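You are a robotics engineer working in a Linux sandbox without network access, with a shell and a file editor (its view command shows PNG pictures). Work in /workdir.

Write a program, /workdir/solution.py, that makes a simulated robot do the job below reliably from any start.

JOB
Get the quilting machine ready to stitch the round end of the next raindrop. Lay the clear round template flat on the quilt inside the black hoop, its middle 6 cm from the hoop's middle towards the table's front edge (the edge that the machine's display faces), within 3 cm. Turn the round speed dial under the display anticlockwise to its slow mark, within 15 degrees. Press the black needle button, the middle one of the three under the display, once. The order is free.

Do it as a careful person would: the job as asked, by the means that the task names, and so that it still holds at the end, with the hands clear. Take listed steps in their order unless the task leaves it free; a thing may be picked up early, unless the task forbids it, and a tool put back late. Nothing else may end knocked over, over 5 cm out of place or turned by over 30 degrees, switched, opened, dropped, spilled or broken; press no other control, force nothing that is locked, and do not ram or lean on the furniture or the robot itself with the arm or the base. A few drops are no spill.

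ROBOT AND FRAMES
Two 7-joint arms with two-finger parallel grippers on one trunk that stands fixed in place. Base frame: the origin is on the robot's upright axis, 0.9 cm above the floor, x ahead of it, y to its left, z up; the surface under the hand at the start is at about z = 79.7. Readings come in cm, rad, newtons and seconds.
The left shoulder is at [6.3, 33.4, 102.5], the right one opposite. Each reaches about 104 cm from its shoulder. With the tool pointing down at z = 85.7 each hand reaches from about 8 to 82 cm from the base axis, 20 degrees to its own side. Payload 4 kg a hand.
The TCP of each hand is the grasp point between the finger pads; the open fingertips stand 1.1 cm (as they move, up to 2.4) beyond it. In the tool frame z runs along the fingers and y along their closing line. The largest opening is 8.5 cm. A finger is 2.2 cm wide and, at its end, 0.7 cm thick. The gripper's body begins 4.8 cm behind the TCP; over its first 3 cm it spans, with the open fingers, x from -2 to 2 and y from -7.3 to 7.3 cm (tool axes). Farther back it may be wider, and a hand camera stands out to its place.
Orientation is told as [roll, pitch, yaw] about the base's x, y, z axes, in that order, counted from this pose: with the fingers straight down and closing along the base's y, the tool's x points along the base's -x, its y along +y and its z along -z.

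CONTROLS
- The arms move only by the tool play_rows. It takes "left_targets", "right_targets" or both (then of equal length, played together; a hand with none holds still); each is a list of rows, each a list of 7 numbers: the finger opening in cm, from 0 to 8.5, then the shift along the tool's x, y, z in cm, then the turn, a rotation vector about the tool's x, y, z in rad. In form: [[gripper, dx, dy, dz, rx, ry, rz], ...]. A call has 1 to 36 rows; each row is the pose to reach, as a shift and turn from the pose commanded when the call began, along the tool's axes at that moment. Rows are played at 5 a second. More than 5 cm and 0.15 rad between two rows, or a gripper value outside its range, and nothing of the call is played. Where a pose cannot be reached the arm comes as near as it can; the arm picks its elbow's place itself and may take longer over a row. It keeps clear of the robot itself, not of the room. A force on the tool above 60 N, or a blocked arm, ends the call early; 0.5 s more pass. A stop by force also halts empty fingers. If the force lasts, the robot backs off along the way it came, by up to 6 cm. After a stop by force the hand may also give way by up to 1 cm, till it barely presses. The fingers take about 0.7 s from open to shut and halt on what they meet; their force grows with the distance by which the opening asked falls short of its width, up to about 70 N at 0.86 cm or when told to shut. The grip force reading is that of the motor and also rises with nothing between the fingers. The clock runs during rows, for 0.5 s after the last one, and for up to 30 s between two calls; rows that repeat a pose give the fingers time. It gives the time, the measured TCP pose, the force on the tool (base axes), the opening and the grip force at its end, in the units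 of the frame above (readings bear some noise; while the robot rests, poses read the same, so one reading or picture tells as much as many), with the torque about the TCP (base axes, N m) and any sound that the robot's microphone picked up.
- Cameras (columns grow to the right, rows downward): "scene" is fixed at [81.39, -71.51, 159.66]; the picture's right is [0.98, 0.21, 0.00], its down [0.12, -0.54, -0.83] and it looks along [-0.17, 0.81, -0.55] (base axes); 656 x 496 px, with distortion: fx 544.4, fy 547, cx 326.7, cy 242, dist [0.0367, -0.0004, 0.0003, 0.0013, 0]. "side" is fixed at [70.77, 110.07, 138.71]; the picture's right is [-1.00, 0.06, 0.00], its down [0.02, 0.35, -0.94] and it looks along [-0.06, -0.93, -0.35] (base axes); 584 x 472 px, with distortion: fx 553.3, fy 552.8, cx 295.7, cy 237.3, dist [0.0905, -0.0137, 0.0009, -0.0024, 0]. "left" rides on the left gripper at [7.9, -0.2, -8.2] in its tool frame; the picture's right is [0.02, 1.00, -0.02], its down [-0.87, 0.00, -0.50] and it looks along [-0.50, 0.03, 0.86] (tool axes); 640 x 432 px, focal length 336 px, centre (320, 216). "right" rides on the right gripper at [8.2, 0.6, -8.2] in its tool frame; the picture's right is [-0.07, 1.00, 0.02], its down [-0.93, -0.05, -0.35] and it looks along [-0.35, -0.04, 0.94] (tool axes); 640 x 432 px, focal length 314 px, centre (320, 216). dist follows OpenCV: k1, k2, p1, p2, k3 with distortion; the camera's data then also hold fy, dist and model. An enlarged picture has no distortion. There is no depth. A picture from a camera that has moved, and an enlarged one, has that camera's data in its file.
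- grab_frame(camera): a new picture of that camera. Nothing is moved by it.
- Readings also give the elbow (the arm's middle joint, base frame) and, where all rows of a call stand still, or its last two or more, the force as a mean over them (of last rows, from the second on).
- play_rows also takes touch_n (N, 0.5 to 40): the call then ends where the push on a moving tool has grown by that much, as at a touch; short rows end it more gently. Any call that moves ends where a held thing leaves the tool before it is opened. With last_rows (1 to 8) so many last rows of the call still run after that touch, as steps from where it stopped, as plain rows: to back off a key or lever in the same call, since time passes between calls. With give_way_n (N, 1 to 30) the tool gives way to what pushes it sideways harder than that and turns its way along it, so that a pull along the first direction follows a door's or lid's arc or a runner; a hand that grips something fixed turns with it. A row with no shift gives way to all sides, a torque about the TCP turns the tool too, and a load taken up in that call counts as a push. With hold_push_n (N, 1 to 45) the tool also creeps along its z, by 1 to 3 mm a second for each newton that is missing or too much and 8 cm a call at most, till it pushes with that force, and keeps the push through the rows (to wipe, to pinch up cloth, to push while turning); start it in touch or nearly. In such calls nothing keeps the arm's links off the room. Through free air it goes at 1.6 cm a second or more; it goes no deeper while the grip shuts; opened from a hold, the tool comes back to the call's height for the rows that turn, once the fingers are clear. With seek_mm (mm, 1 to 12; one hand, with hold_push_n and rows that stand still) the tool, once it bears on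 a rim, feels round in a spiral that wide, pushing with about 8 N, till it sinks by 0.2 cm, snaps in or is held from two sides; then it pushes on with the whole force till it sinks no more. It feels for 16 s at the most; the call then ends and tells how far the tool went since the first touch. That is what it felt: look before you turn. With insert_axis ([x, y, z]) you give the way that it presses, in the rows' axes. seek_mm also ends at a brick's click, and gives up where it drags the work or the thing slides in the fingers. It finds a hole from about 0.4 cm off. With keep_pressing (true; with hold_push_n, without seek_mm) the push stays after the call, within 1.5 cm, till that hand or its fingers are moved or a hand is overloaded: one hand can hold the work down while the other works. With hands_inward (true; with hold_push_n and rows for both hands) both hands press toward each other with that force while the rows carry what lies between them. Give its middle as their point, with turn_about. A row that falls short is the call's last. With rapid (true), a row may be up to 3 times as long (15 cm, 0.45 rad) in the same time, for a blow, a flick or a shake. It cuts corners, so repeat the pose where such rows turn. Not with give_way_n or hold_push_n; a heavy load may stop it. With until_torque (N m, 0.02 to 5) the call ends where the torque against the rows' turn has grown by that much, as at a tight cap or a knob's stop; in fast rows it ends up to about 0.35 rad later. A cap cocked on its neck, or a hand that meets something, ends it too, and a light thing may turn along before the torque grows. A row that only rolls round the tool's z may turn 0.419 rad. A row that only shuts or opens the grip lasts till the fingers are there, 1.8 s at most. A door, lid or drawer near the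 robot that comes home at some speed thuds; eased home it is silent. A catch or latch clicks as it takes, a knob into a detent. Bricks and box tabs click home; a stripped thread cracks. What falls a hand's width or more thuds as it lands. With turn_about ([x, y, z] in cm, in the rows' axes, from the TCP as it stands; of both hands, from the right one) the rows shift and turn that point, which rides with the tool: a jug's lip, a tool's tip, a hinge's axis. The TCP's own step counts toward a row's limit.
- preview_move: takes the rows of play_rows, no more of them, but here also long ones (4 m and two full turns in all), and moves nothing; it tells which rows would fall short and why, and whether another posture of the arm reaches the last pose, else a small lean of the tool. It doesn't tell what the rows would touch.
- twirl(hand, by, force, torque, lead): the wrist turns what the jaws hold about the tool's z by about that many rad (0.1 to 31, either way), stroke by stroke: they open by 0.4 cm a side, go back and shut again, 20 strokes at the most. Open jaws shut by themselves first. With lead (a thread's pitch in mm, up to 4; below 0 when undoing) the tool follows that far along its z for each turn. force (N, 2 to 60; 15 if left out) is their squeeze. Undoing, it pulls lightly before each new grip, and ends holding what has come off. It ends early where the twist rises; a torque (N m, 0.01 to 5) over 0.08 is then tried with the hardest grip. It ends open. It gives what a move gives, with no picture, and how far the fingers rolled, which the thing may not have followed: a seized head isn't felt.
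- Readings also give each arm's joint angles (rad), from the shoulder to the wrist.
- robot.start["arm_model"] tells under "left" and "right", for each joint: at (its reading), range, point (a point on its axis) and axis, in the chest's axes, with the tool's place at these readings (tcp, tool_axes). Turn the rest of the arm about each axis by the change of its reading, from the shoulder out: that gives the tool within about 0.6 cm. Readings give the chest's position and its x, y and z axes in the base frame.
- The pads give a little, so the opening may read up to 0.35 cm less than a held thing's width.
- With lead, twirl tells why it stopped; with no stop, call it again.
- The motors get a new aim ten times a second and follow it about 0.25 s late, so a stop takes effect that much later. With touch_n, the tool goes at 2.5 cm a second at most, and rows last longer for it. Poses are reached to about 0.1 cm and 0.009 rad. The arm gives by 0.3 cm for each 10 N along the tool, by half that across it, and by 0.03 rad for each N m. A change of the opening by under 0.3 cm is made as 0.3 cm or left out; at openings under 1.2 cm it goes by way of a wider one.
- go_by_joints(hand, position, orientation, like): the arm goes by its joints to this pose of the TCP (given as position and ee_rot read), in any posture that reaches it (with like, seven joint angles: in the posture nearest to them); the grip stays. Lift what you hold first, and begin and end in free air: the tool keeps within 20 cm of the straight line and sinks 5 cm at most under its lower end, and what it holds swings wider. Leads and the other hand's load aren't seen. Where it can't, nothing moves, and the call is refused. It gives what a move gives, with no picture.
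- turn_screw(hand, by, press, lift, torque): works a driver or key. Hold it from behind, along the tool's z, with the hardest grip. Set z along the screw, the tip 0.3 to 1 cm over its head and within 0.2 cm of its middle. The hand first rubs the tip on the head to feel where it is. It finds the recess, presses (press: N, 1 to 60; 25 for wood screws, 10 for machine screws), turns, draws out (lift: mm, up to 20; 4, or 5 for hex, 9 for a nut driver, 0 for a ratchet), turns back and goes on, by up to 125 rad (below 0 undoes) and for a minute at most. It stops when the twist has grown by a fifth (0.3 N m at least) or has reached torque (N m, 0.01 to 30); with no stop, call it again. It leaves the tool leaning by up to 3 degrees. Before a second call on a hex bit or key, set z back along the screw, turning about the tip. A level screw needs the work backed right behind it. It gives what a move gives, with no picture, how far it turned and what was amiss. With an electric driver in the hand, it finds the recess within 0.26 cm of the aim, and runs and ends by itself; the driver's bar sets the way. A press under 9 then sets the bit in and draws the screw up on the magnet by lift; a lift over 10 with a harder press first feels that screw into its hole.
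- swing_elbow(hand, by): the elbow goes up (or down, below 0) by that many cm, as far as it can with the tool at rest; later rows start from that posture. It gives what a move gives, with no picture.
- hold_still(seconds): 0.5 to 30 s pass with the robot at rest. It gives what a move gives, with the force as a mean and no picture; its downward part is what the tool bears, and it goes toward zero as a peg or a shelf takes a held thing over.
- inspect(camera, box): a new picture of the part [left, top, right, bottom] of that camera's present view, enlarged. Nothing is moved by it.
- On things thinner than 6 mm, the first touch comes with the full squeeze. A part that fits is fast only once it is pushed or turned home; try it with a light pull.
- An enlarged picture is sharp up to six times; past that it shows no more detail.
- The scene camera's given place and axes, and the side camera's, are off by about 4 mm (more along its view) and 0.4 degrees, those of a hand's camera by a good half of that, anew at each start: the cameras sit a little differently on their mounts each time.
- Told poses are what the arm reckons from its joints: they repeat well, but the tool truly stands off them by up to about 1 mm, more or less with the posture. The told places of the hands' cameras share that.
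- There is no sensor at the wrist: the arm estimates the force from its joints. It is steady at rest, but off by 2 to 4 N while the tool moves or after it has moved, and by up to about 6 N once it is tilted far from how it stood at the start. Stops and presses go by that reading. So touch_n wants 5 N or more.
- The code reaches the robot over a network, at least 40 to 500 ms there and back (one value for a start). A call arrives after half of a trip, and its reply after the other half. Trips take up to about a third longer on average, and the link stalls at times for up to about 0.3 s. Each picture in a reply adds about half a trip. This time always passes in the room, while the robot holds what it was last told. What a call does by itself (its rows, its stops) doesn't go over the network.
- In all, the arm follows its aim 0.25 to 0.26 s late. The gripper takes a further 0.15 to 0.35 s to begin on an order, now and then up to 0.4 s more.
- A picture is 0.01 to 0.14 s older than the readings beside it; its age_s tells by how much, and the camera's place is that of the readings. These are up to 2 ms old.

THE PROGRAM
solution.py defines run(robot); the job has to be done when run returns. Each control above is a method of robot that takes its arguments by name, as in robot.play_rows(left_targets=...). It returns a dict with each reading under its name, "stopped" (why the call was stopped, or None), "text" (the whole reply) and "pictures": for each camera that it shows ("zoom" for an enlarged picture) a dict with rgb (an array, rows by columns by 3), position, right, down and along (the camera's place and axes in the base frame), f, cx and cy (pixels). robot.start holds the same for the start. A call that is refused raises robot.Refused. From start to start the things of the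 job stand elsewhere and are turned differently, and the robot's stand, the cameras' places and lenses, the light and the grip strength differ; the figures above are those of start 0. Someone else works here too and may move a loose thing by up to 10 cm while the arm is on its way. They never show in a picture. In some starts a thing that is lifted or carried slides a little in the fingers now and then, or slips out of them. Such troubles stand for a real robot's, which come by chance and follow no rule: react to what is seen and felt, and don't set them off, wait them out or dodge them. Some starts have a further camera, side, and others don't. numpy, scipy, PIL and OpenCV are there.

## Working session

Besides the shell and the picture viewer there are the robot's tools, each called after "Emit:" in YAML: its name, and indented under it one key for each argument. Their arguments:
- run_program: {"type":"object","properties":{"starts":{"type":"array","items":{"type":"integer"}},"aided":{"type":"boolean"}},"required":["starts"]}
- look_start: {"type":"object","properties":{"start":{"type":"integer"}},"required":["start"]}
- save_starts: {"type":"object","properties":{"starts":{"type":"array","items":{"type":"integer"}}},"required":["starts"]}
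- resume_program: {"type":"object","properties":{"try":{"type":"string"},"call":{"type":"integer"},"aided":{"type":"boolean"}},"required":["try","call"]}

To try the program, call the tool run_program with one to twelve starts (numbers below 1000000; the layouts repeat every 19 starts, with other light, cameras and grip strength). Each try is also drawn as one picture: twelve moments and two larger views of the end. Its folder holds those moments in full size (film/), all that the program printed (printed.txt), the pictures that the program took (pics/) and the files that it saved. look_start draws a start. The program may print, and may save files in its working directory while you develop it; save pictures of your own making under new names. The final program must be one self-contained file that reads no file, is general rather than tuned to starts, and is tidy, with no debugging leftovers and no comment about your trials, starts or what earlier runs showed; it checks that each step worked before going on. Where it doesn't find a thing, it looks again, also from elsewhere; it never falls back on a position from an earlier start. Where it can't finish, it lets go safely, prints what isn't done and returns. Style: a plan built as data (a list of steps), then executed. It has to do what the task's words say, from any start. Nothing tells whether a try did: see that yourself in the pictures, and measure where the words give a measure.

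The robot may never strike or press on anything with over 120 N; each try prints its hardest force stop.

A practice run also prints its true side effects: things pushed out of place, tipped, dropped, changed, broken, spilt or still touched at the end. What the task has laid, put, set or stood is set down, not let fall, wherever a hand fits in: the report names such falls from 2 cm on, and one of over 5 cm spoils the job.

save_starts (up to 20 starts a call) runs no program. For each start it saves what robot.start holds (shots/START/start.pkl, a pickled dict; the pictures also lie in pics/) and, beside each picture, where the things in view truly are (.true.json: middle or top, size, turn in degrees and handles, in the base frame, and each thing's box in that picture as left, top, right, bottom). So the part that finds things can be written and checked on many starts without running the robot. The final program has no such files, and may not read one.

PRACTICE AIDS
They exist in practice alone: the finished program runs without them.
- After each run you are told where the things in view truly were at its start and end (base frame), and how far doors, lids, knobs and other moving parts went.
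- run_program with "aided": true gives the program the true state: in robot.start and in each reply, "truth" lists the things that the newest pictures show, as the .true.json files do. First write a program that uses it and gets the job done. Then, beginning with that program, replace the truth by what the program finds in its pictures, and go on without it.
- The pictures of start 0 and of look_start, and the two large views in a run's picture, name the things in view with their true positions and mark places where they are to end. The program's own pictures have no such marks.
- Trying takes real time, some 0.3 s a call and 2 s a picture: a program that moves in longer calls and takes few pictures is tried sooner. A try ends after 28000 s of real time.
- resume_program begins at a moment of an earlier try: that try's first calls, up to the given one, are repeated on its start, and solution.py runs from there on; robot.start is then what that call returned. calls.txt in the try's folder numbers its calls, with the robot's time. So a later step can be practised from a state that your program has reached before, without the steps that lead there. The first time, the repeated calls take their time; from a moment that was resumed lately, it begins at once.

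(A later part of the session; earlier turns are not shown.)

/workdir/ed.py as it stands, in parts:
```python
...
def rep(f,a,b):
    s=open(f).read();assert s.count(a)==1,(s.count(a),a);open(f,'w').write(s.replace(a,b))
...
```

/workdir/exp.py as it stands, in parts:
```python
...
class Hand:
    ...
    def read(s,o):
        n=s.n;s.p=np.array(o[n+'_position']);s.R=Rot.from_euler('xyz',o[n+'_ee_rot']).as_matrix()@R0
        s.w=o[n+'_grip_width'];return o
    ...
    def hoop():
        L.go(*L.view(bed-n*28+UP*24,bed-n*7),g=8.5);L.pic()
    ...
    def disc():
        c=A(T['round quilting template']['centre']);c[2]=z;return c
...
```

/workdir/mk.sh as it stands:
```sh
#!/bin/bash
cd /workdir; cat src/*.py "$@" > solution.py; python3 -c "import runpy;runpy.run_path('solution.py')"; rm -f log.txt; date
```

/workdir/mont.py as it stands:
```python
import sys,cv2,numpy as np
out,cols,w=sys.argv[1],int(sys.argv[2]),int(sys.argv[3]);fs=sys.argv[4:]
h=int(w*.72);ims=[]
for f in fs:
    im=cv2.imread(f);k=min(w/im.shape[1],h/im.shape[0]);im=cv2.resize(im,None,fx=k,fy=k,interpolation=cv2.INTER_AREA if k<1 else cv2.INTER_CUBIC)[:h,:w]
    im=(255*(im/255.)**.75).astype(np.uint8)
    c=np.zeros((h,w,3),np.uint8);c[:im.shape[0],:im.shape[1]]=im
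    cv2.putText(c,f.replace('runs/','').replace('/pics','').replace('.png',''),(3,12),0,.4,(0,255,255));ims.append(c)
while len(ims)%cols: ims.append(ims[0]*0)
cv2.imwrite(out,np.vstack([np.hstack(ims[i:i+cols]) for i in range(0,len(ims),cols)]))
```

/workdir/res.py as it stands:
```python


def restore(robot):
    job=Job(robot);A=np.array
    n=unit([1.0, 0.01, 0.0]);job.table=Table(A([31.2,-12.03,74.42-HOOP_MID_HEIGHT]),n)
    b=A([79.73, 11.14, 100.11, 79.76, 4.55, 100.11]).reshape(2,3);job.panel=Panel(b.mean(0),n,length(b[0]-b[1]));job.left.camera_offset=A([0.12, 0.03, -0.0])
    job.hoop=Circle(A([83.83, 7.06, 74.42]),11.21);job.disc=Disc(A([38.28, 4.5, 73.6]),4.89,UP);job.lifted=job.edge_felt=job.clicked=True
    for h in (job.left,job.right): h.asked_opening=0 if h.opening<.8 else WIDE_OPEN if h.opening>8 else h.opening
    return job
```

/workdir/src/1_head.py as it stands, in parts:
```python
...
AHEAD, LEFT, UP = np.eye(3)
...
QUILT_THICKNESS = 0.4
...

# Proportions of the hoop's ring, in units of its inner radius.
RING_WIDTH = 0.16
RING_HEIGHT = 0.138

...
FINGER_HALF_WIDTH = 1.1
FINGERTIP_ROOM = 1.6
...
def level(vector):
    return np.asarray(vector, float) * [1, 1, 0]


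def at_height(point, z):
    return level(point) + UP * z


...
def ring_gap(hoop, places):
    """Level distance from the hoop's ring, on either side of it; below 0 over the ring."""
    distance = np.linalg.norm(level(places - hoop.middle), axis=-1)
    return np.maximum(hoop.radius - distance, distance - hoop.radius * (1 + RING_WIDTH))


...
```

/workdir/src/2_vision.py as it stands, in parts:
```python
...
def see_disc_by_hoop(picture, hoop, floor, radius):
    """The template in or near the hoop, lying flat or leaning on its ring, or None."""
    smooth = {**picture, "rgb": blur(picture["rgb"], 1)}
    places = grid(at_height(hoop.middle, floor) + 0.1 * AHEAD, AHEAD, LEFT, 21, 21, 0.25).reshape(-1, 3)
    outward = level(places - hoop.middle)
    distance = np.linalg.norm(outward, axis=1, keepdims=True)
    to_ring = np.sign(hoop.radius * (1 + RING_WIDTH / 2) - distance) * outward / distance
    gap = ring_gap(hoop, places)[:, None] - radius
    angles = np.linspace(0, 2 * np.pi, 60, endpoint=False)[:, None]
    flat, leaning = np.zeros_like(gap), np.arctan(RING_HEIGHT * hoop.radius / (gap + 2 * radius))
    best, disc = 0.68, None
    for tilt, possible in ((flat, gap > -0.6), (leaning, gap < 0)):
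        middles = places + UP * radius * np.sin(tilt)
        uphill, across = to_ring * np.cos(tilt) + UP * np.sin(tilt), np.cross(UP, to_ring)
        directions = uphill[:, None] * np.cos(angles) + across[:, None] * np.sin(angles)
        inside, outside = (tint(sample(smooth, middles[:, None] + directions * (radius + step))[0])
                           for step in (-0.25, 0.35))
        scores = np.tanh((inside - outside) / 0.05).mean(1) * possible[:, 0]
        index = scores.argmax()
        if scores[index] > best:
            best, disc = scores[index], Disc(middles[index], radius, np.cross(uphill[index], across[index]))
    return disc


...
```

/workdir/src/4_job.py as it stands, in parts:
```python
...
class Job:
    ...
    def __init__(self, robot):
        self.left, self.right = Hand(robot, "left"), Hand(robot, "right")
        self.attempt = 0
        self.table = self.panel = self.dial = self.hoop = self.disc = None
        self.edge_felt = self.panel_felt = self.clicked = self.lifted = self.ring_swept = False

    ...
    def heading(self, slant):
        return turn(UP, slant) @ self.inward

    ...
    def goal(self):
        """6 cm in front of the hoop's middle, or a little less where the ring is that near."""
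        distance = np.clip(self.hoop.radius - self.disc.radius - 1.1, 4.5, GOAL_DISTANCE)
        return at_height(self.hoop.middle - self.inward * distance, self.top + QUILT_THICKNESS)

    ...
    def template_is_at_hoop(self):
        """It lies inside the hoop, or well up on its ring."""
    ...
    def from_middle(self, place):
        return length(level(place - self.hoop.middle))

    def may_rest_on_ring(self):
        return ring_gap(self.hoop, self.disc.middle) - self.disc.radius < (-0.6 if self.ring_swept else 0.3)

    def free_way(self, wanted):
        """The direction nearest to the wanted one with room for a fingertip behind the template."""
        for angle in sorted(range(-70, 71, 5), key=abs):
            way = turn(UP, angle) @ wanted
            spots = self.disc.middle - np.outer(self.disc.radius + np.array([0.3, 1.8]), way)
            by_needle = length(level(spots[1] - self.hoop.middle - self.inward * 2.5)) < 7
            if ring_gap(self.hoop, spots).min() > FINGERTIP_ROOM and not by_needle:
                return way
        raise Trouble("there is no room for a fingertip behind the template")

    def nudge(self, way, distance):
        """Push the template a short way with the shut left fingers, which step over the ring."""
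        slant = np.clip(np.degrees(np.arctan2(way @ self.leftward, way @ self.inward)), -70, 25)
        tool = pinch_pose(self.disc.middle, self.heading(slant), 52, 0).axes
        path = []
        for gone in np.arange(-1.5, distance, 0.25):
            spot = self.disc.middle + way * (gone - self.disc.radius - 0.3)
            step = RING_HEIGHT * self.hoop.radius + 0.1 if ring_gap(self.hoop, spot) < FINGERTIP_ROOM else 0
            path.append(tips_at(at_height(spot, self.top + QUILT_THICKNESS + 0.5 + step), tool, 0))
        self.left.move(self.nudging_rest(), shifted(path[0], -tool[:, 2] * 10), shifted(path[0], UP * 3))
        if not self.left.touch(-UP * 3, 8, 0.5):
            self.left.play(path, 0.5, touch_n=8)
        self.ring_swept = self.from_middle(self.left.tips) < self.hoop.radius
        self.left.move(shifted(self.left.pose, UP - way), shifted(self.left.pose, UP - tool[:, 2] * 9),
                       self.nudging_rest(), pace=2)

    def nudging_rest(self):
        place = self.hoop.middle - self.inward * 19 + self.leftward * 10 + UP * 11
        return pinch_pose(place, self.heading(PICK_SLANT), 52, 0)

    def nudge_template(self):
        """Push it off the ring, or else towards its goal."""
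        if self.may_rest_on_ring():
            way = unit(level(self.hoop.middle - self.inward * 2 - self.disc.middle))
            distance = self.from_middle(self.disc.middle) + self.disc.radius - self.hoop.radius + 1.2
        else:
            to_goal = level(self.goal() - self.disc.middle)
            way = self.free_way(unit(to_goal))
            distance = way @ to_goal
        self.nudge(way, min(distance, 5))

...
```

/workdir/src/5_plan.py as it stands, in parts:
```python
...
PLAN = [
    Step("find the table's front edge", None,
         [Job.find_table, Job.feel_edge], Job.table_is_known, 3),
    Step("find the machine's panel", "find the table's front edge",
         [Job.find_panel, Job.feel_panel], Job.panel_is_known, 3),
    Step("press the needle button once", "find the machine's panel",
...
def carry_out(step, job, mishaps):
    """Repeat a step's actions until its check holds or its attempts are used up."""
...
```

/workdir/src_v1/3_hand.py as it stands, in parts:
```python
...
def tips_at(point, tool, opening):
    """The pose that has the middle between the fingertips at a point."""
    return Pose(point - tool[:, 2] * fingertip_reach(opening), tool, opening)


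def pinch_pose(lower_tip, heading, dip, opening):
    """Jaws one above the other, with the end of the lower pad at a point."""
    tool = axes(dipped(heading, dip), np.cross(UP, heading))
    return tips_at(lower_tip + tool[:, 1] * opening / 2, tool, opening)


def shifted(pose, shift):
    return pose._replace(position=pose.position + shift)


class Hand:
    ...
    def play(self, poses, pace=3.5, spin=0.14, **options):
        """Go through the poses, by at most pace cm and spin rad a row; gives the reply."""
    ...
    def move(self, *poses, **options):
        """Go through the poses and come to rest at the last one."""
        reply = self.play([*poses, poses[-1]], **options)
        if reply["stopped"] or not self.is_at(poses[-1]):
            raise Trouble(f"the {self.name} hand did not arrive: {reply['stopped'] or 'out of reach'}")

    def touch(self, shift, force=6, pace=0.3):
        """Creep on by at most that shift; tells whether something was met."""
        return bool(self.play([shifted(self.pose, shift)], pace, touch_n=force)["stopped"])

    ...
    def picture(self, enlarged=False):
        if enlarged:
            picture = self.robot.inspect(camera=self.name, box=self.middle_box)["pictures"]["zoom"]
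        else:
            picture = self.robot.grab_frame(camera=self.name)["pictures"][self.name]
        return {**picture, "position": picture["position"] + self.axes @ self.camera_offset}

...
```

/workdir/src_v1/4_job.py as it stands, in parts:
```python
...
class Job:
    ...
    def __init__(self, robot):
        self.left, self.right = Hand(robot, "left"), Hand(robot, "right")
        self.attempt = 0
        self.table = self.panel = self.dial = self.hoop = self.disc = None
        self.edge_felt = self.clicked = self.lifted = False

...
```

Emit:
resume_program:
  try: "012_start63"
  call: 81
  aided: true

```text
start 63: the program ran to its end; ended at 289 s after 66 calls; force stops 0; side effects: none; picture: runs/016_start63/film.png
truly, at the start (base frame, cm): round quilting template middle [38.4, 4.6, 73.5], turned -178.0 degrees; machine bed top [86.1, 7.9, 73.2], turned -90.0 degrees; speed dial middle [79.2, 7.9, 94.8], turned to 70.0 degrees (shut 0.0, open 140.0); needle up and down button middle [79.8, 7.9, 100.1], slid to -0.0 (shut 0.0, open 0.2); start and stop button middle [79.8, 11.1, 100.1], slid to -0.0 (shut 0.0, open 0.2); machine lamp button middle [79.9, 4.6, 100.1], slid to -0.0 (shut 0.0, open 0.2)
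truly, at the end (base frame, cm): round quilting template middle [79.2, 6.2, 73.9], turned 147.0 degrees; machine bed top [86.1, 7.9, 73.2], turned -90.0 degrees; speed dial middle [79.2, 7.9, 94.8], turned to 0.9 degrees (shut 0.0, open 140.0); needle up and down button middle [79.8, 7.9, 100.1], slid to -0.0 (shut 0.0, open 0.2); start and stop button middle [79.8, 11.1, 100.1], slid to -0.0 (shut 0.0, open 0.2); machine lamp button middle [79.9, 4.6, 100.1], slid to -0.0 (shut 0.0, open 0.2); machine power switch middle [88.0, 11.4, 98.8], turned to 7.0 degrees (shut -7.0, open 7.0); foot lifter lever middle [91.7, 11.8, 93.0], turned to -0.0 degrees (shut 0.0, open 50.0); purple clip jaw middle [74.0, 58.4, 74.3], turned to -0.0 degrees (shut 0.0, open 29.0); thread tension dial middle [87.5, 4.2, 95.9], turned to 70.0 degrees (shut 0.0, open 140.0); binding clip middle [74.0, 58.4, 73.6], turned -172.0 degrees; needle bar middle [86.2, 7.9, 80.6], slid to 3.07 (shut 0.0, open 3.1); practice quilt square middle [70.1, -52.0, 73.5], its own corners [[58.7, -42.1, 73.6], [60.1, -63.2, 73.6], [81.3, -61.8, 73.6], [79.8, -40.7, 73.6]], 100% lying open; quilting foot middle [86.0, 9.0, 77.4], slid to -0.0 (shut 0.0, open 0.9); quilting hoop middle [84.2, 7.4, 75.3], turned -90.0 degrees
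truly, parts that move: speed dial turns from 0 (shut) to 140 (open) degrees: 70 at the start, 0.9 to 70 on the way, 0.9 at the end; needle up and down button slides from 0 (shut) to 2 (open) mm: -0 at the start, -0 to -0 on the way, -0 at the end; start and stop button slides from 0 (shut) to 2 (open) mm: -0 at the start, -0 to -0 on the way, -0 at the end; machine lamp button slides from 0 (shut) to 2 (open) mm: -0 at the start, -0 to -0 on the way, -0 at the end; thread tension dial turns from 0 (shut) to 140 (open) degrees: 70 at the start, 70 to 70 on the way, 70 at the end; needle bar slides from 0 (shut) to 31 (open) mm: 30.7 at the start, 30.7 to 30.7 on the way, 30.7 at the end; machine power switch turns from -7 (shut) to 7 (open) degrees: 7 at the start, 7 to 7 on the way, 7 at the end; quilting foot slides from 0 (shut) to 9 (open) mm: -0 at the start, -0 to -0 on the way, -0 at the end
```

Emit:
resume_program:
  try: "014_start63"
  call: 78
  aided: true

```text
start 63: the program ran to its end; ended at 269 s after 42 calls; force stops 0; side effects: none; picture: runs/017_start63/film.png
truly, at the start (base frame, cm): round quilting template middle [38.4, 4.6, 73.5], turned -178.0 degrees; machine bed top [86.1, 7.9, 73.2], turned -90.0 degrees; speed dial middle [79.2, 7.9, 94.8], turned to 70.0 degrees (shut 0.0, open 140.0); needle up and down button middle [79.8, 7.9, 100.1], slid to -0.0 (shut 0.0, open 0.2); start and stop button middle [79.8, 11.1, 100.1], slid to -0.0 (shut 0.0, open 0.2); machine lamp button middle [79.9, 4.6, 100.1], slid to -0.0 (shut 0.0, open 0.2)
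truly, at the end (base frame, cm): round quilting template middle [73.4, 4.5, 75.2], turned 162.0 degrees; machine bed top [86.1, 7.9, 73.2], turned -90.0 degrees; speed dial middle [79.2, 7.9, 94.8], turned to 0.9 degrees (shut 0.0, open 140.0); needle up and down button middle [79.8, 7.9, 100.1], slid to -0.0 (shut 0.0, open 0.2); start and stop button middle [79.8, 11.1, 100.1], slid to -0.0 (shut 0.0, open 0.2); machine lamp button middle [79.9, 4.6, 100.1], slid to -0.0 (shut 0.0, open 0.2); machine power switch middle [88.0, 11.4, 98.8], turned to 7.0 degrees (shut -7.0, open 7.0); foot lifter lever middle [91.7, 11.8, 93.0], turned to -0.0 degrees (shut 0.0, open 50.0); purple clip jaw middle [74.0, 58.4, 74.3], turned to -0.0 degrees (shut 0.0, open 29.0); thread tension dial middle [87.5, 4.2, 95.9], turned to 70.0 degrees (shut 0.0, open 140.0); binding clip middle [74.0, 58.4, 73.6], turned -172.0 degrees; needle bar middle [86.2, 7.9, 80.6], slid to 3.07 (shut 0.0, open 3.1); practice quilt square middle [70.1, -52.0, 73.5], its own corners [[58.7, -42.1, 73.6], [60.1, -63.2, 73.6], [81.3, -61.8, 73.6], [79.8, -40.7, 73.6]], 100% lying open; quilting foot middle [86.0, 9.0, 77.4], slid to -0.0 (shut 0.0, open 0.9); quilting hoop middle [84.3, 7.4, 75.3], turned -90.0 degrees
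truly, parts that move: speed dial turns from 0 (shut) to 140 (open) degrees: 70 at the start, 0.9 to 70 on the way, 0.9 at the end; needle up and down button slides from 0 (shut) to 2 (open) mm: -0 at the start, -0 to -0 on the way, -0 at the end; start and stop button slides from 0 (shut) to 2 (open) mm: -0 at the start, -0 to -0 on the way, -0 at the end; machine lamp button slides from 0 (shut) to 2 (open) mm: -0 at the start, -0 to -0 on the way, -0 at the end; thread tension dial turns from 0 (shut) to 140 (open) degrees: 70 at the start, 70 to 70 on the way, 70 at the end; needle bar slides from 0 (shut) to 31 (open) mm: 30.7 at the start, 30.7 to 30.7 on the way, 30.7 at the end; machine power switch turns from -7 (shut) to 7 (open) degrees: 7 at the start, 7 to 7 on the way, 7 at the end; quilting foot slides from 0 (shut) to 9 (open) mm: -0 at the start, -0 to -0 on the way, -0 at the end
While trying to get the template flat on its place: the template is no longer seen in the hoop
While trying to get the template flat on its place: the template is no longer seen in the hoop
While trying to get the template flat on its place: the template is no longer seen in the hoop
While trying to get the template flat on its place: the template is no longer seen in the hoop
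While trying to get the template flat on its place: the template is no longer seen in the hoop
While trying to get the template flat on its place: the template is no longer seen in the hoop
Not done get the template flat on its place
```

Emit:
resume_program:
  try: "015_start63"
  call: 78
  aided: true

```text
start 63: the program ran to its end; ended at 195 s after 17 calls; force stops 0; side effects: template round doesn't lie flat; picture: runs/018_start63/film.png
truly, at the start (base frame, cm): round quilting template middle [38.4, 4.6, 73.5], turned -178.0 degrees; machine bed top [86.1, 7.9, 73.2], turned -90.0 degrees; speed dial middle [79.2, 7.9, 94.8], turned to 70.0 degrees (shut 0.0, open 140.0); needle up and down button middle [79.8, 7.9, 100.1], slid to -0.0 (shut 0.0, open 0.2); start and stop button middle [79.8, 11.1, 100.1], slid to -0.0 (shut 0.0, open 0.2); machine lamp button middle [79.9, 4.6, 100.1], slid to -0.0 (shut 0.0, open 0.2)
truly, at the end (base frame, cm): round quilting template middle [77.8, 5.9, 74.6], turned 172.0 degrees; machine bed top [86.1, 7.9, 73.2], turned -90.0 degrees; speed dial middle [79.2, 7.9, 94.8], turned to 0.9 degrees (shut 0.0, open 140.0); needle up and down button middle [79.8, 7.9, 100.1], slid to -0.0 (shut 0.0, open 0.2); start and stop button middle [79.8, 11.1, 100.1], slid to -0.0 (shut 0.0, open 0.2); machine lamp button middle [79.9, 4.6, 100.1], slid to -0.0 (shut 0.0, open 0.2); machine power switch middle [88.0, 11.4, 98.8], turned to 7.0 degrees (shut -7.0, open 7.0); foot lifter lever middle [91.7, 11.8, 93.0], turned to -0.0 degrees (shut 0.0, open 50.0); purple clip jaw middle [74.0, 58.4, 74.3], turned to -0.0 degrees (shut 0.0, open 29.0); thread tension dial middle [87.5, 4.2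, 95.9], turned to 70.0 degrees (shut 0.0, open 140.0); binding clip middle [74.0, 58.4, 73.6], turned -172.0 degrees; needle bar middle [86.2, 7.9, 80.6], slid to 3.07 (shut 0.0, open 3.1); practice quilt square middle [70.1, -52.0, 73.5], its own corners [[58.7, -42.1, 73.6], [60.1, -63.2, 73.6], [81.3, -61.8, 73.6], [79.8, -40.7, 73.6]], 100% lying open; quilting foot middle [86.0, 9.0, 77.4], slid to -0.0 (shut 0.0, open 0.9); quilting hoop middle [84.3, 7.4, 75.3], turned -90.0 degrees
truly, parts that move: speed dial turns from 0 (shut) to 140 (open) degrees: 70 at the start, 0.9 to 70 on the way, 0.9 at the end; needle up and down button slides from 0 (shut) to 2 (open) mm: -0 at the start, -0 to -0 on the way, -0 at the end; start and stop button slides from 0 (shut) to 2 (open) mm: -0 at the start, -0 to -0 on the way, -0 at the end; machine lamp button slides from 0 (shut) to 2 (open) mm: -0 at the start, -0 to -0 on the way, -0 at the end; thread tension dial turns from 0 (shut) to 140 (open) degrees: 70 at the start, 70 to 70 on the way, 70 at the end; needle bar slides from 0 (shut) to 31 (open) mm: 30.7 at the start, 30.7 to 30.7 on the way, 30.7 at the end; machine power switch turns from -7 (shut) to 7 (open) degrees: 7 at the start, 7 to 7 on the way, 7 at the end; quilting foot slides from 0 (shut) to 9 (open) mm: -0 at the start, -0 to -0 on the way, -0 at the end
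```

```bash
cd /workdir && cut -c1-190 runs/017_start63/log.txt | head -50; echo; cut -c1-190 runs/018_start63/log.txt; cat cp.py; ls runs/017_start63/pics runs/018_start63/pics
```

```text
#1 pic left [70.6, 3.8, 75.0] 13
#2 pic right [70.6, 3.8, 75.0] 13
#3 pl r 162.2 p 63.5 -16.6 96.7 f -2 -1 -1 w 8.53 q -0.8 1.0 -1.1 1.7 -0.6 0.5 1.8 
#4 pic right [70.6, 3.8, 75.0] 13
    > see_hoop ([84.1, 7.19, 74.42] 11.14)
    > see_disc_by_hoop ([70.45, 3.94, 75.18] 4.89 [-0.24, -0.06, 0.97])
#5 pic right [70.6, 3.8, 75.0] 13
    > see_hoop ([84.09, 7.2, 74.42] 11.13)
    > see_disc_by_hoop ([70.44, 3.7, 75.17] 4.89 [-0.24, -0.06, 0.97])
#6 pl l 168.7 p 62.6 1.3 79.1 f 1 0 1 w 0.0 q 0.4 1.1 -0.7 1.5 -1.6 -1.1 -0.5 
#7 pl l 170.5 p 62.6 1.3 76.2 f 2 -0 1 w 0.0 q 0.4 1.1 -0.7 1.5 -1.5 -1.1 -0.6 
#8 pl l 176.3 p 68.5 3.1 76.1 f -1 -1 2 w 0.0 q 0.3 1.2 -0.7 1.4 -1.5 -1.0 -0.4 
#9 pl l 181.0 p 64.0 18.1 87.2 f 0 -2 1 w 0.0 q -0.6 1.0 -1.1 1.8 -1.9 -0.4 1.3 
#10 pic right [73.4, 4.5, 75.2] 0
    > see_hoop ([84.1, 7.2, 74.42] 11.13)
    > see_disc_by_hoop None
#11 pl r 183.6 p 58.5 -11.3 96.6 f -1 -1 -2 w 8.53 q -0.8 1.1 -1.4 2.1 -0.7 -0.4 1.8 
#12 pic right [73.4, 4.5, 75.2] 0
    > see_hoop ([84.0, 7.23, 74.42] 11.12)
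    > see_disc_by_hoop None
#13 go r 190.5 p 42.0 -30.1 98.2 f -1 1 -1 w 8.53 q 0.1 0.2 0.0 1.9 -0.0 1.1 -0.1 
#14 pl l 192.3 p 63.9 18.1 87.2 f -0 -1 1 w 0.99 q -0.6 1.0 -1.1 1.8 -1.9 -0.4 1.3 
#15 pl l 194.2 p 60.4 21.6 96.5 f -1 -2 0 w 0.99 q -0.8 0.9 -1.4 1.8 -2.1 -0.6 1.5 
#16 go l 199.1 p 55.3 30.8 99.3 f 0 -1 0 w 0.99 q -0.6 0.4 -0.2 2.1 -1.3 0.8 0.6 
#17 pl l 200.6 p 55.3 30.7 99.2 f 0 0 -0 w 8.53 q -0.6 0.4 -0.2 2.1 -1.3 0.8 0.6 
#18 pl r 204.1 p 63.7 -16.4 96.8 f -3 0 -1 w 8.53 q -0.8 1.0 -1.1 1.7 -0.6 0.5 1.8 
#19 pic right [73.4, 4.5, 75.2] 0
    > see_hoop ([84.08, 7.15, 74.42] 11.13)
    > see_disc_by_hoop None
#20 pl r 206.8 p 58.4 -11.3 96.6 f -0 0 -2 w 8.53 q -0.8 1.1 -1.4 2.1 -0.7 -0.4 1.8 
#21 pic right [73.4, 4.5, 75.2] 0
    > see_hoop ([84.02, 7.23, 74.42] 11.12)
    > see_disc_by_hoop None
#22 go r 214.1 p 42.0 -30.0 98.3 f 1 0 -1 w 8.53 q 0.1 0.2 -0.0 1.9 0.0 1.1 -0.1 
#23 pl r 217.6 p 63.7 -16.4 96.8 f -1 -0 -2 w 8.53 q -0.8 1.0 -1.0 1.7 -0.6 0.5 1.8 
#24 pic right [73.4, 4.5, 75.2] 0
    > see_hoop ([84.1, 7.17, 74.42] 11.13)
    > see_disc_by_hoop None
#25 pl r 220.3 p 58.4 -11.3 96.7 f -1 -2 -0 w 8.53 q -0.8 1.1 -1.4 2.1 -0.7 -0.4 1.8 
#26 pic right [73.4, 4.5, 75.2] 0
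    > see_hoop ([84.03, 7.2, 74.42] 11.12)
    > see_disc_by_hoop None
#27 go r 228.1 p 42.0 -30.0 98.3 f -1 -0 -4 w 8.53 q 0.0 0.2 -0.1 1.9 0.0 1.1 -0.1 
#28 pl r 231.6 p 63.7 -16.4 96.8 f -3 -2 -0 w 8.53 q -0.8 1.0 -1.1 1.7 -0.6 0.5 1.8 
#29 pic right [73.4, 4.5, 75.2] 0
    > see_hoop ([84.06, 7.17, 74.42] 11.13)
    > see_disc_by_hoop None
#30 pl r 234.2 p 58.4 -11.4 96.7 f -2 0 -1 w 8.53 q -0.8 1.1 -1.4 2.1 -0.7 -0.4 1.8 
#31 pic right [73.4, 4.5, 75.2] 0
    > see_hoop ([84.0, 7.21, 74.42] 11.11)

#1 pic left [77.6, 5.8, 74.6] 9
#2 pic right [77.6, 5.8, 74.6] 9
#3 pl r 162.6 p 63.5 -16.6 96.7 f -1 0 -1 w 8.53 q -0.8 1.0 -1.0 1.7 -0.6 0.5 1.9 
#4 pic right [77.6, 5.8, 74.6] 9
    > see_hoop ([84.06, 7.19, 74.42] 11.15)
    > see_disc_by_hoop ([77.41, 5.69, 74.77] 4.89 [0.16, 0.04, 0.99])
#5 pic right [77.6, 5.8, 74.6] 9
    > see_hoop ([84.08, 7.2, 74.42] 11.15)
    > see_disc_by_hoop ([77.43, 5.7, 74.77] 4.89 [0.16, 0.04, 0.99])
#6 pl l 168.2 p 69.7 3.2 80.8 f -0 1 1 w 0.0 q 0.4 1.0 -0.5 1.3 -1.8 -0.9 -0.3 
#7 pl l 170.1 p 69.6 3.2 77.8 f 1 -1 1 w 0.0 q 0.4 1.1 -0.4 1.3 -1.7 -0.9 -0.4 
#8 pl l 173.6 p 72.8 4.3 77.7 f 1 -0 1 w 0.0 q 0.4 1.1 -0.4 1.3 -1.8 -0.9 -0.3 
#9 pl l 177.6 p 63.8 17.9 87.3 f -1 -0 0 w 0.0 q -0.1 0.6 -0.2 1.8 -1.1 0.3 0.2 
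#10 pic right [77.8, 5.9, 74.6] 9
    > see_hoop ([84.06, 7.2, 74.42] 11.15)
    > see_disc_by_hoop ([77.66, 5.7, 74.75] 4.89 [0.16, 0.04, 0.99])
#11 pl r 179.4 p 63.5 -16.6 96.7 f -1 -0 -1 w 8.53 q -0.8 1.0 -1.0 1.7 -0.6 0.5 1.9 
#12 pl r 181.1 p 60.6 -23.2 103.2 f -1 -0 -2 w 8.53 q -1.0 0.9 -1.1 1.7 -0.6 0.7 1.8 
#13 go r 187.3 p 42.0 -30.0 98.3 f 2 2 -0 w 8.53 q 0.0 0.2 -0.0 1.9 0.0 1.1 -0.1 
#14 pl l 189.1 p 63.8 17.9 87.3 f -1 -1 0 w 0.99 q -0.1 0.6 -0.2 1.8 -1.1 0.3 0.2 
#15 pl l 191.0 p 60.2 21.4 96.7 f 1 -1 0 w 0.99 q -0.1 0.4 -0.0 1.9 -0.9 0.6 -0.0 
#16 go l 193.7 p 55.3 30.8 99.2 f -0 -0 0 w 0.99 q -0.6 0.4 -0.2 2.1 -1.3 0.8 0.6 
#17 pl l 195.3 p 55.3 30.8 99.3 f 0 0 0 w 8.48 q -0.6 0.4 -0.2 2.1 -1.3 0.8 0.6 
import sys,subprocess
from dialv import runpics
# cp.py cols width run:call,call ...
fs=[]
for a in sys.argv[3:]:
    d,cs=a.split(':');P={l.split()[0][1:]:f for f,l,r in runpics('runs/'+d)};fs+=[P[c] for c in cs.split(',')] if cs else list(P.values())
subprocess.run(['python3','mont.py','pics/m.png',sys.argv[1],sys.argv[2]]+fs)
runs/017_start63/pics:
101_left.json
101_left.png
103_right.json
103_right.png
105_right.json
105_right.png
106_right.json
106_right.png
113_right.json
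113_right.png
115_right.json
115_right.png
124_right.json
124_right.png
126_right.json
126_right.png
130_right.json
130_right.png
132_right.json
132_right.png
136_right.json
136_right.png
138_right.json
138_right.png
142_right.json
142_right.png
144_right.json
144_right.png
147_right.json
147_right.png
150_right.json
150_right.png

runs/018_start63/pics:
101_left.json
101_left.png
103_right.json
103_right.png
105_right.json
105_right.png
106_right.json
106_right.png
113_right.json
113_right.png
```

```bash
cd /workdir && python3 - <<'E'
from PIL import Image
fs=['runs/017_start63/pics/106_right.png','runs/017_start63/pics/113_right.png','runs/018_start63/pics/106_right.png','runs/018_start63/pics/113_right.png']
W=Image.new('RGB',(1280,860))
for i,f in enumerate(fs):
    im=Image.open(f).convert('RGB').crop((230,100,490,275)).resize((640,430),Image.LANCZOS);W.paste(im,((i%2)*640,(i//2)*430))
W.save('pics/m.png')
E
```

```text
(no output)
```

View /workdir/pics/m.png

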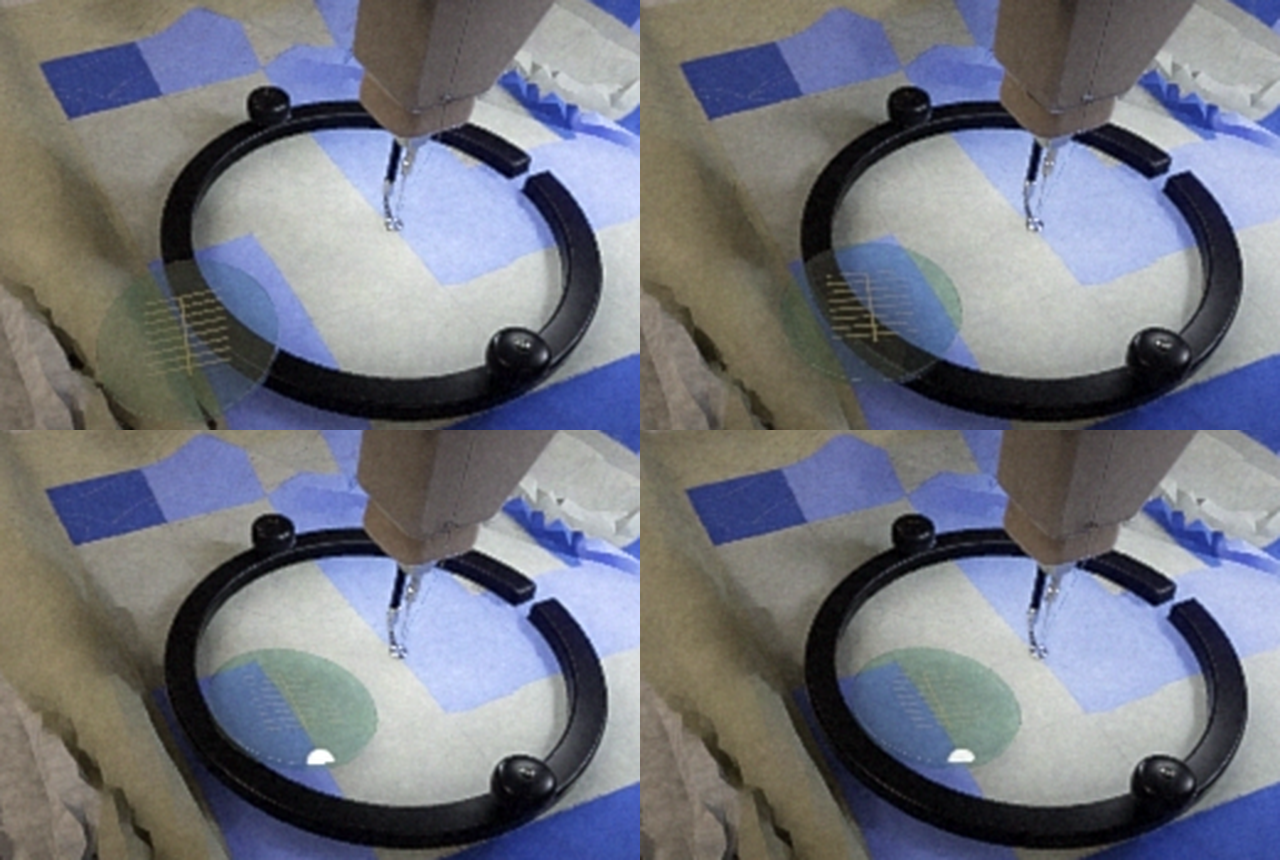

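```bash
cd /workdir && cat > e3.py <<'E'

def drag(job,shift,force=6,extra=0.0):
    L=job.left
    tool=pinch_pose(job.disc.middle,job.heading(-20),52,0).axes
    over=tips_at(job.disc.middle+UP*2,tool,0)
    L.move(job.nudging_rest(),shifted(over,-tool[:,2]*8),over)
    L.touch(-UP*3,force)
    p=shifted(L.pose,-UP*extra)
    L.play([p,p,p])
    L.play([shifted(L.pose,shift)],0.3)
    L.picture()
    L.move(shifted(L.pose,UP*1.5),pace=0.5)
    L.move(shifted(L.pose,-tool[:,2]*8),job.nudging_rest())
def run(robot):
    job=restore(robot)
    job.template_is_at_hoop()
    drag(job,level(job.goal()-job.disc.middle)+job.inward*.5)
    job.template_is_at_hoop()
    drag(job,job.leftward*3)
    job.template_is_at_hoop()
    drag(job,-job.leftward*3,6,0.15)
    job.template_is_at_hoop()
E
./mk.sh res.py e3.py devlog.py
```

```text
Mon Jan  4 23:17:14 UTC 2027
```

Emit:
resume_program:
  try: "015_start63"
  call: 78
  aided: true

```text
start 63: the program ran to its end; ended at 205 s after 28 calls; force stops 0; side effects: template round doesn't lie flat; picture: runs/019_start63/film.png
truly, at the start (base frame, cm): round quilting template middle [38.4, 4.6, 73.5], turned -178.0 degrees; machine bed top [86.1, 7.9, 73.2], turned -90.0 degrees; speed dial middle [79.2, 7.9, 94.8], turned to 70.0 degrees (shut 0.0, open 140.0); needle up and down button middle [79.8, 7.9, 100.1], slid to -0.0 (shut 0.0, open 0.2); start and stop button middle [79.8, 11.1, 100.1], slid to -0.0 (shut 0.0, open 0.2); machine lamp button middle [79.9, 4.6, 100.1], slid to -0.0 (shut 0.0, open 0.2)
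truly, at the end (base frame, cm): round quilting template middle [77.5, 5.9, 74.6], turned 167.0 degrees; machine bed top [86.1, 7.9, 73.2], turned -90.0 degrees; speed dial middle [79.2, 7.9, 94.8], turned to 0.9 degrees (shut 0.0, open 140.0); needle up and down button middle [79.8, 7.9, 100.1], slid to -0.0 (shut 0.0, open 0.2); start and stop button middle [79.8, 11.1, 100.1], slid to -0.0 (shut 0.0, open 0.2); machine lamp button middle [79.9, 4.6, 100.1], slid to -0.0 (shut 0.0, open 0.2); needle bar middle [86.2, 7.9, 80.6], slid to 3.07 (shut 0.0, open 3.1); quilting foot middle [86.0, 9.0, 77.4], slid to -0.0 (shut 0.0, open 0.9); quilting hoop middle [84.2, 7.4, 75.3], turned -90.0 degrees; machine power switch middle [88.0, 11.4, 98.8], turned to 7.0 degrees (shut -7.0, open 7.0); thread tension dial middle [87.5, 4.2, 95.9], turned to 70.0 degrees (shut 0.0, open 140.0); foot lifter lever middle [91.7, 11.8, 93.0], turned to -0.0 degrees (shut 0.0, open 50.0); patchwork quilt middle [94.5, 6.4, 74.3], its own corners [[60.8, 47.1, 73.6], [60.6, -33.2, 73.4], [128.3, -34.5, 73.7], [134.9, 45.6, 73.7]], 86% lying open; handwheel middle [97.2, 3.4, 99.5], turned to 179.2 degrees (shut 0.0, open 360.0); practice quilt square middle [70.1, -52.0, 73.5], its own corners [[58.7, -42.1, 73.6], [60.1, -63.2, 73.6], [81.3, -61.8, 73.6], [79.8, -40.7, 73.6]], 100% lying open; purple clip jaw middle [74.0, 58.4, 74.3], turned to -0.0 degrees (shut 0.0, open 29.0)
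truly, parts that move: speed dial turns from 0 (shut) to 140 (open) degrees: 70 at the start, 0.9 to 70 on the way, 0.9 at the end; needle up and down button slides from 0 (shut) to 2 (open) mm: -0 at the start, -0 to -0 on the way, -0 at the end; start and stop button slides from 0 (shut) to 2 (open) mm: -0 at the start, -0 to -0 on the way, -0 at the end; machine lamp button slides from 0 (shut) to 2 (open) mm: -0 at the start, -0 to -0 on the way, -0 at the end; machine power switch turns from -7 (shut) to 7 (open) degrees: 7 at the start, 7 to 7 on the way, 7 at the end; foot lifter lever turns from 0 (shut) to 50 (open) degrees: -0 at the start, -0 to -0 on the way, -0 at the end; purple clip jaw turns from 0 (shut) to 29 (open) degrees: -0 at the start, -0 to -0 on the way, -0 at the end; thread tension dial turns from 0 (shut) to 140 (open) degrees: 70 at the start, 70 to 70 on the way, 70 at the end
```

```bash
cd /workdir && cut -c1-150 runs/019_start63/log.txt | sed 's/ q [-0-9. ]*/ /'
```

```text
#1 pic left [77.6, 5.8, 74.6] 9
#2 pic right [77.6, 5.8, 74.6] 9
#3 pl r 162.6 p 63.5 -16.6 96.7 f -1 0 -1 w 8.53 
#4 pic right [77.6, 5.8, 74.6] 9
    > see_hoop ([84.01, 7.15, 74.42] 11.14)
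    > see_disc_by_hoop ([77.36, 5.65, 74.77] 4.89 [0.16, 0.04, 0.99])
#5 pl l 166.9 p 76.0 6.1 78.8 f 1 -0 1 w 0.0 
#6 pl l 169.2 p 76.0 6.1 77.2 f 0 -1 2 w 0.0 stopped in row 8 (left hand): touch; 
#7 pl l 170.5 p 76.0 6.1 77.2 f 0 -1 2 w 0.0 
#8 pl l 172.9 p 78.1 7.6 77.1 f 1 -1 1 w 0.0 
#9 pic left [77.5, 5.9, 74.6] 9
#10 pl l 174.6 p 78.0 7.6 78.7 f 1 -1 1 w 0.0 
#11 pl l 177.1 p 63.8 18.0 87.3 f -1 -0 1 w 0.0 
#12 pic right [77.5, 5.9, 74.6] 9
    > see_hoop ([84.03, 7.17, 74.42] 11.15)
    > see_disc_by_hoop ([77.38, 5.67, 74.77] 4.89 [0.16, 0.04, 0.99])
#13 pl l 180.4 p 76.0 6.2 78.5 f 0 -1 1 w 0.0 
#14 pl l 182.7 p 76.2 6.2 77.2 f 0 -1 2 w 0.0 stopped in row 8 (left hand): touch; 
#15 pl l 184.0 p 76.1 6.2 77.2 f 1 -0 3 w 0.0 
#16 pl l 186.8 p 76.0 9.2 77.1 f 0 -1 1 w 0.0 
#17 pic left [77.4, 6.0, 74.6] 9
#18 pl l 188.5 p 76.0 9.2 78.6 f 0 -0 0 w 0.0 
#19 pl l 190.8 p 63.8 18.0 87.3 f 0 -1 1 w 0.0 
#20 pic right [77.4, 6.0, 74.6] 9
    > see_hoop ([83.98, 7.16, 74.42] 11.15)
    > see_disc_by_hoop ([77.33, 5.66, 74.77] 4.89 [0.16, 0.04, 0.99])
#21 pl l 194.1 p 76.0 6.2 78.5 f -1 -2 0 w 0.0 
#22 pl l 196.4 p 76.2 6.2 77.2 f 1 -1 2 w 0.0 stopped in row 9 (left hand): touch; 
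#23 pl l 197.7 p 76.1 6.2 77.2 f 1 -1 4 w 0.0 
#24 pl l 200.6 p 76.2 3.4 77.2 f 2 1 4 w 0.0 
#25 pic left [77.6, 5.8, 74.6] 10
#26 pl l 202.2 p 76.1 3.2 78.4 f 1 -1 -0 w 0.0 
#27 pl l 204.8 p 63.8 18.0 87.3 f -0 -1 0 w 0.0 
#28 pic right [77.5, 5.9, 74.6] 9
    > see_hoop ([83.98, 7.18, 74.42] 11.15)
    > see_disc_by_hoop ([77.33, 5.68, 74.77] 4.89 [0.16, 0.04, 0.99])
```

```bash
cd /workdir && cat ed.py && cat > /tmp/e.py <<'E'
from ed import *
rep(H,'''# Proportions of the hoop's ring, in units of its inner radius.
RING_WIDTH = 0.16
RING_HEIGHT = 0.138''','''# The hoop's ring: its width and its height over the quilt, in units of its inner radius.
RING_WIDTH = 0.16
RING_HEIGHT = 0.118''')
rep(V,'''lying flat or leaning on its ring, or None''','''lying flat, leaning on its ring or balanced on it, or None''')
rep(V,'''    flat, leaning = np.zeros_like(gap), np.arctan(RING_HEIGHT * hoop.radius / (gap + 2 * radius))
    best, disc = 0.68, None
    for tilt, possible in ((flat, gap > -0.6), (leaning, gap < 0)):
        middles = places + UP * radius * np.sin(tilt)
''','''    ring_height = RING_HEIGHT * hoop.radius
    flat, leaning = np.zeros_like(gap), np.arctan(ring_height / (gap + 2 * radius))
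    best, disc = 0.68, None
    for tilt, lift, possible in ((flat, 0, gap > -0.6), (leaning, radius * np.sin(leaning), gap < 0),
                                 (flat, ring_height, gap < 0.5 - radius)):
        middles = places + UP * lift
''')
rep(J,''' = self.lifted = self.ring_swept = False''',''' = self.lifted = False''')
rep(J,'''- self.disc.radius < (-0.6 if self.ring_swept else 0.3)''','''< self.disc.radius + 0.3''')
rep(J,'''        """Push the template a short way with the shut left fingers, which step over the ring."""
        slant = np.clip(np.degrees(np.arctan2(way @ self.leftward, way @ self.inward)), -70, 25)
        tool = pinch_pose(self.disc.middle, self.heading(slant), 52, 0).axes
        path = []
        for gone in np.arange(-1.5, distance, 0.25):
            spot = self.disc.middle + way * (gone - self.disc.radius - 0.3)
            step = RING_HEIGHT * self.hoop.radius + 0.1 if ring_gap(self.hoop, spot) < FINGERTIP_ROOM else 0
            path.append(tips_at(at_height(spot, self.top + QUILT_THICKNESS + 0.5 + step), tool, 0))
''','''        """Push the template a short way with a side of the shut left fingers, which step over the ring."""
        heading = min((self.heading(slant) for slant in range(-55, 21, 5)), key=lambda h: abs(h @ way))
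        tool = pinch_pose(self.disc.middle, heading, 52, 0).axes
        path = []
        for gone in np.arange(-1, distance + 0.1, 0.25):
            spot = self.disc.middle + way * (gone - self.disc.radius - FINGER_HALF_WIDTH)
            step = np.interp(ring_gap(self.hoop, spot), [FINGER_HALF_WIDTH + 0.2, FINGERTIP_ROOM],
                             [RING_HEIGHT * self.hoop.radius, 0])
            path.append(tips_at(at_height(spot, self.top + QUILT_THICKNESS + 0.5 + step), tool, 0))
''')
rep(J,'''        self.ring_swept = self.from_middle(self.left.tips) < self.hoop.radius
''','')
rep(J,'''self.hoop.radius + 1.2
''','''self.hoop.radius + 1.5
''')
rep(J,'''np.array([0.3, 1.8])''','''FINGER_HALF_WIDTH + np.array([0, 1])''')
E
python3 -c "exec(open('/tmp/e.py').read())"
cat > e2.py <<'E'

def run(robot):
    job=restore(robot);mishaps=(Trouble, robot.Refused)
    P=job.left.play
    def play(poses,*a,**k):
        r=P(poses,*a,**k)
        if len(poses)>8 and k.get('touch_n'): job.right.picture()
        return r
    job.left.play=play
    for step in PLAN[-2:]:
        if not carry_out(step._replace(attempts=4),job,mishaps): print('Not done',step.name);break
E
./mk.sh res.py e2.py devlog.py
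```

```text
def between(f,a,b,new):
    s=open(f).read();i=s.index(a);j=s.index(b,i+1) if b else len(s);open(f,'w').write(s[:i]+new+s[j:])
def rep(f,a,b):
    s=open(f).read();assert s.count(a)==1,(s.count(a),a);open(f,'w').write(s.replace(a,b))
H,V,M,J,P='src/1_head.py','src/2_vision.py','src/3_hand.py','src/4_job.py','src/5_plan.py'
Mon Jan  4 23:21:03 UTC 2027
```

Emit:
resume_program:
  try: "014_start63"
  call: 78
  aided: true

```text
start 63: the program ran to its end; ended at 220 s after 29 calls; force stops 0; side effects: none; picture: runs/020_start63/film.png
truly, at the start (base frame, cm): round quilting template middle [38.4, 4.6, 73.5], turned -178.0 degrees; machine bed top [86.1, 7.9, 73.2], turned -90.0 degrees; speed dial middle [79.2, 7.9, 94.8], turned to 70.0 degrees (shut 0.0, open 140.0); needle up and down button middle [79.8, 7.9, 100.1], slid to -0.0 (shut 0.0, open 0.2); start and stop button middle [79.8, 11.1, 100.1], slid to -0.0 (shut 0.0, open 0.2); machine lamp button middle [79.9, 4.6, 100.1], slid to -0.0 (shut 0.0, open 0.2)
truly, at the end (base frame, cm): round quilting template middle [78.0, 6.4, 73.9], turned 137.0 degrees; machine bed top [86.1, 7.9, 73.2], turned -90.0 degrees; speed dial middle [79.2, 7.9, 94.8], turned to 0.9 degrees (shut 0.0, open 140.0); needle up and down button middle [79.8, 7.9, 100.1], slid to -0.0 (shut 0.0, open 0.2); start and stop button middle [79.8, 11.1, 100.1], slid to -0.0 (shut 0.0, open 0.2); machine lamp button middle [79.9, 4.6, 100.1], slid to -0.0 (shut 0.0, open 0.2); needle bar middle [86.2, 7.9, 80.6], slid to 3.07 (shut 0.0, open 3.1); quilting foot middle [86.0, 9.0, 77.4], slid to -0.0 (shut 0.0, open 0.9); quilting hoop middle [84.1, 7.1, 75.3], turned -90.0 degrees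; machine power switch middle [88.0, 11.4, 98.8], turned to 7.0 degrees (shut -7.0, open 7.0); thread tension dial middle [87.5, 4.2, 95.9], turned to 70.0 degrees (shut 0.0, open 140.0); foot lifter lever middle [91.7, 11.8, 93.0], turned to -0.0 degrees (shut 0.0, open 50.0); patchwork quilt middle [94.3, 6.3, 74.2], its own corners [[60.0, 47.0, 73.8], [60.7, -33.4, 73.4], [128.3, -34.5, 73.7], [134.9, 45.6, 73.7]], 87% lying open; handwheel middle [97.2, 3.4, 99.5], turned to 179.2 degrees (shut 0.0, open 360.0); practice quilt square middle [70.1, -52.0, 73.5], its own corners [[58.7, -42.1, 73.6], [60.1, -63.2, 73.6], [81.3, -61.8, 73.6], [79.8, -40.7, 73.6]], 100% lying open; purple clip jaw middle [74.0, 58.4, 74.3], turned to -0.0 degrees (shut 0.0, open 29.0)
truly, parts that move: speed dial turns from 0 (shut) to 140 (open) degrees: 70 at the start, 0.9 to 70 on the way, 0.9 at the end; needle up and down button slides from 0 (shut) to 2 (open) mm: -0 at the start, -0 to -0 on the way, -0 at the end; start and stop button slides from 0 (shut) to 2 (open) mm: -0 at the start, -0 to -0 on the way, -0 at the end; machine lamp button slides from 0 (shut) to 2 (open) mm: -0 at the start, -0 to -0 on the way, -0 at the end; machine power switch turns from -7 (shut) to 7 (open) degrees: 7 at the start, 7 to 7 on the way, 7 at the end; foot lifter lever turns from 0 (shut) to 50 (open) degrees: -0 at the start, -0 to -0 on the way, -0 at the end; purple clip jaw turns from 0 (shut) to 29 (open) degrees: -0 at the start, -0 to -0 on the way, -0 at the end; thread tension dial turns from 0 (shut) to 140 (open) degrees: 70 at the start, 70 to 70 on the way, 70 at the end
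```

```bash
cd /workdir && cat > lg.sh <<'E'
#!/bin/bash
sed 's/ q [-0-9. ]*/ /' /workdir/runs/$1*/log.txt | cut -c1-130
E
chmod +x lg.sh; ./lg.sh 020
```

```text
#1 pic left [70.6, 3.8, 75.0] 13
#2 pic right [70.6, 3.8, 75.0] 13
#3 pl r 162.2 p 63.6 -16.6 96.7 f -2 -0 -2 w 8.53 
#4 pic right [70.6, 3.8, 75.0] 13
    > see_hoop ([84.05, 7.15, 74.42] 11.13)
    > see_disc_by_hoop ([70.4, 3.9, 75.01] 4.89 [-0.21, -0.05, 0.98])
#5 pic right [70.6, 3.8, 75.0] 13
    > see_hoop ([84.06, 7.16, 74.42] 11.13)
    > see_disc_by_hoop ([70.66, 3.91, 75.06] 4.89 [-0.22, -0.05, 0.98])
#6 pl l 167.3 p 63.0 3.1 79.2 f 1 -1 1 w 0.0 
#7 pl l 169.2 p 63.0 3.1 76.1 f -0 -2 2 w 0.0 
#8 pl l 174.8 p 68.8 4.8 76.0 f -2 -1 2 w 0.0 
#9 pic right [73.2, 3.1, 77.9] 61
#10 pl l 178.1 p 63.9 18.1 87.3 f 1 -1 0 w 0.0 
#11 pic right [74.7, 2.8, 75.2] 0
    > see_hoop ([84.07, 7.16, 74.42] 11.13)
    > see_disc_by_hoop ([74.42, 2.66, 75.28] 4.89 [0.0, 0.0, 1.0])
#12 pl l 181.6 p 67.7 0.3 79.0 f -1 -1 2 w 0.0 
#13 pl l 183.4 p 67.7 0.3 76.0 f -1 -2 2 w 0.0 
#14 pl l 189.5 p 72.7 3.4 77.3 f -0 -1 -0 w 0.0 
#15 pic right [78.7, 4.5, 73.9] 0
#16 pl l 193.0 p 63.9 17.9 87.3 f -0 -0 1 w 0.0 
#17 pic right [78.7, 4.5, 73.9] 0
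    > see_hoop ([84.01, 7.14, 74.42] 11.13)
    > see_disc_by_hoop ([78.86, 4.39, 73.97] 4.89 [0.0, 0.0, 1.0])
#18 pl l 198.6 p 80.2 -2.5 79.0 f 1 -0 1 w 0.0 
#19 pl l 200.4 p 80.4 -2.2 76.2 f 2 2 4 w 0.0 
#20 pl l 204.1 p 78.9 0.4 75.9 f 2 -1 -0 w 0.0 
#21 pic right [78.0, 6.4, 73.9] 0
#22 pl l 208.8 p 63.8 18.0 87.3 f -0 -1 2 w 0.0 
#23 pic right [78.0, 6.4, 73.9] 0
    > see_hoop ([83.9, 6.92, 74.42] 11.12)
    > see_disc_by_hoop ([77.75, 6.17, 73.97] 4.89 [0.0, 0.0, 1.0])
#24 pl l 211.9 p 70.0 6.1 80.3 f -1 -1 2 w 0.0 
#25 pl l 213.8 p 70.1 6.1 77.3 f -1 -2 2 w 0.0 
#26 pl l 216.7 p 72.6 6.6 77.4 f -2 -2 0 w 0.0 
#27 pic right [78.0, 6.4, 73.9] 0
#28 pl l 220.0 p 63.7 17.8 87.2 f 1 -0 -0 w 0.0 
#29 pic right [78.0, 6.4, 73.9] 0
    > see_hoop ([83.9, 6.91, 74.42] 11.12)
    > see_disc_by_hoop ([78.0, 6.41, 73.97] 4.89 [0.0, 0.0, 1.0])
```

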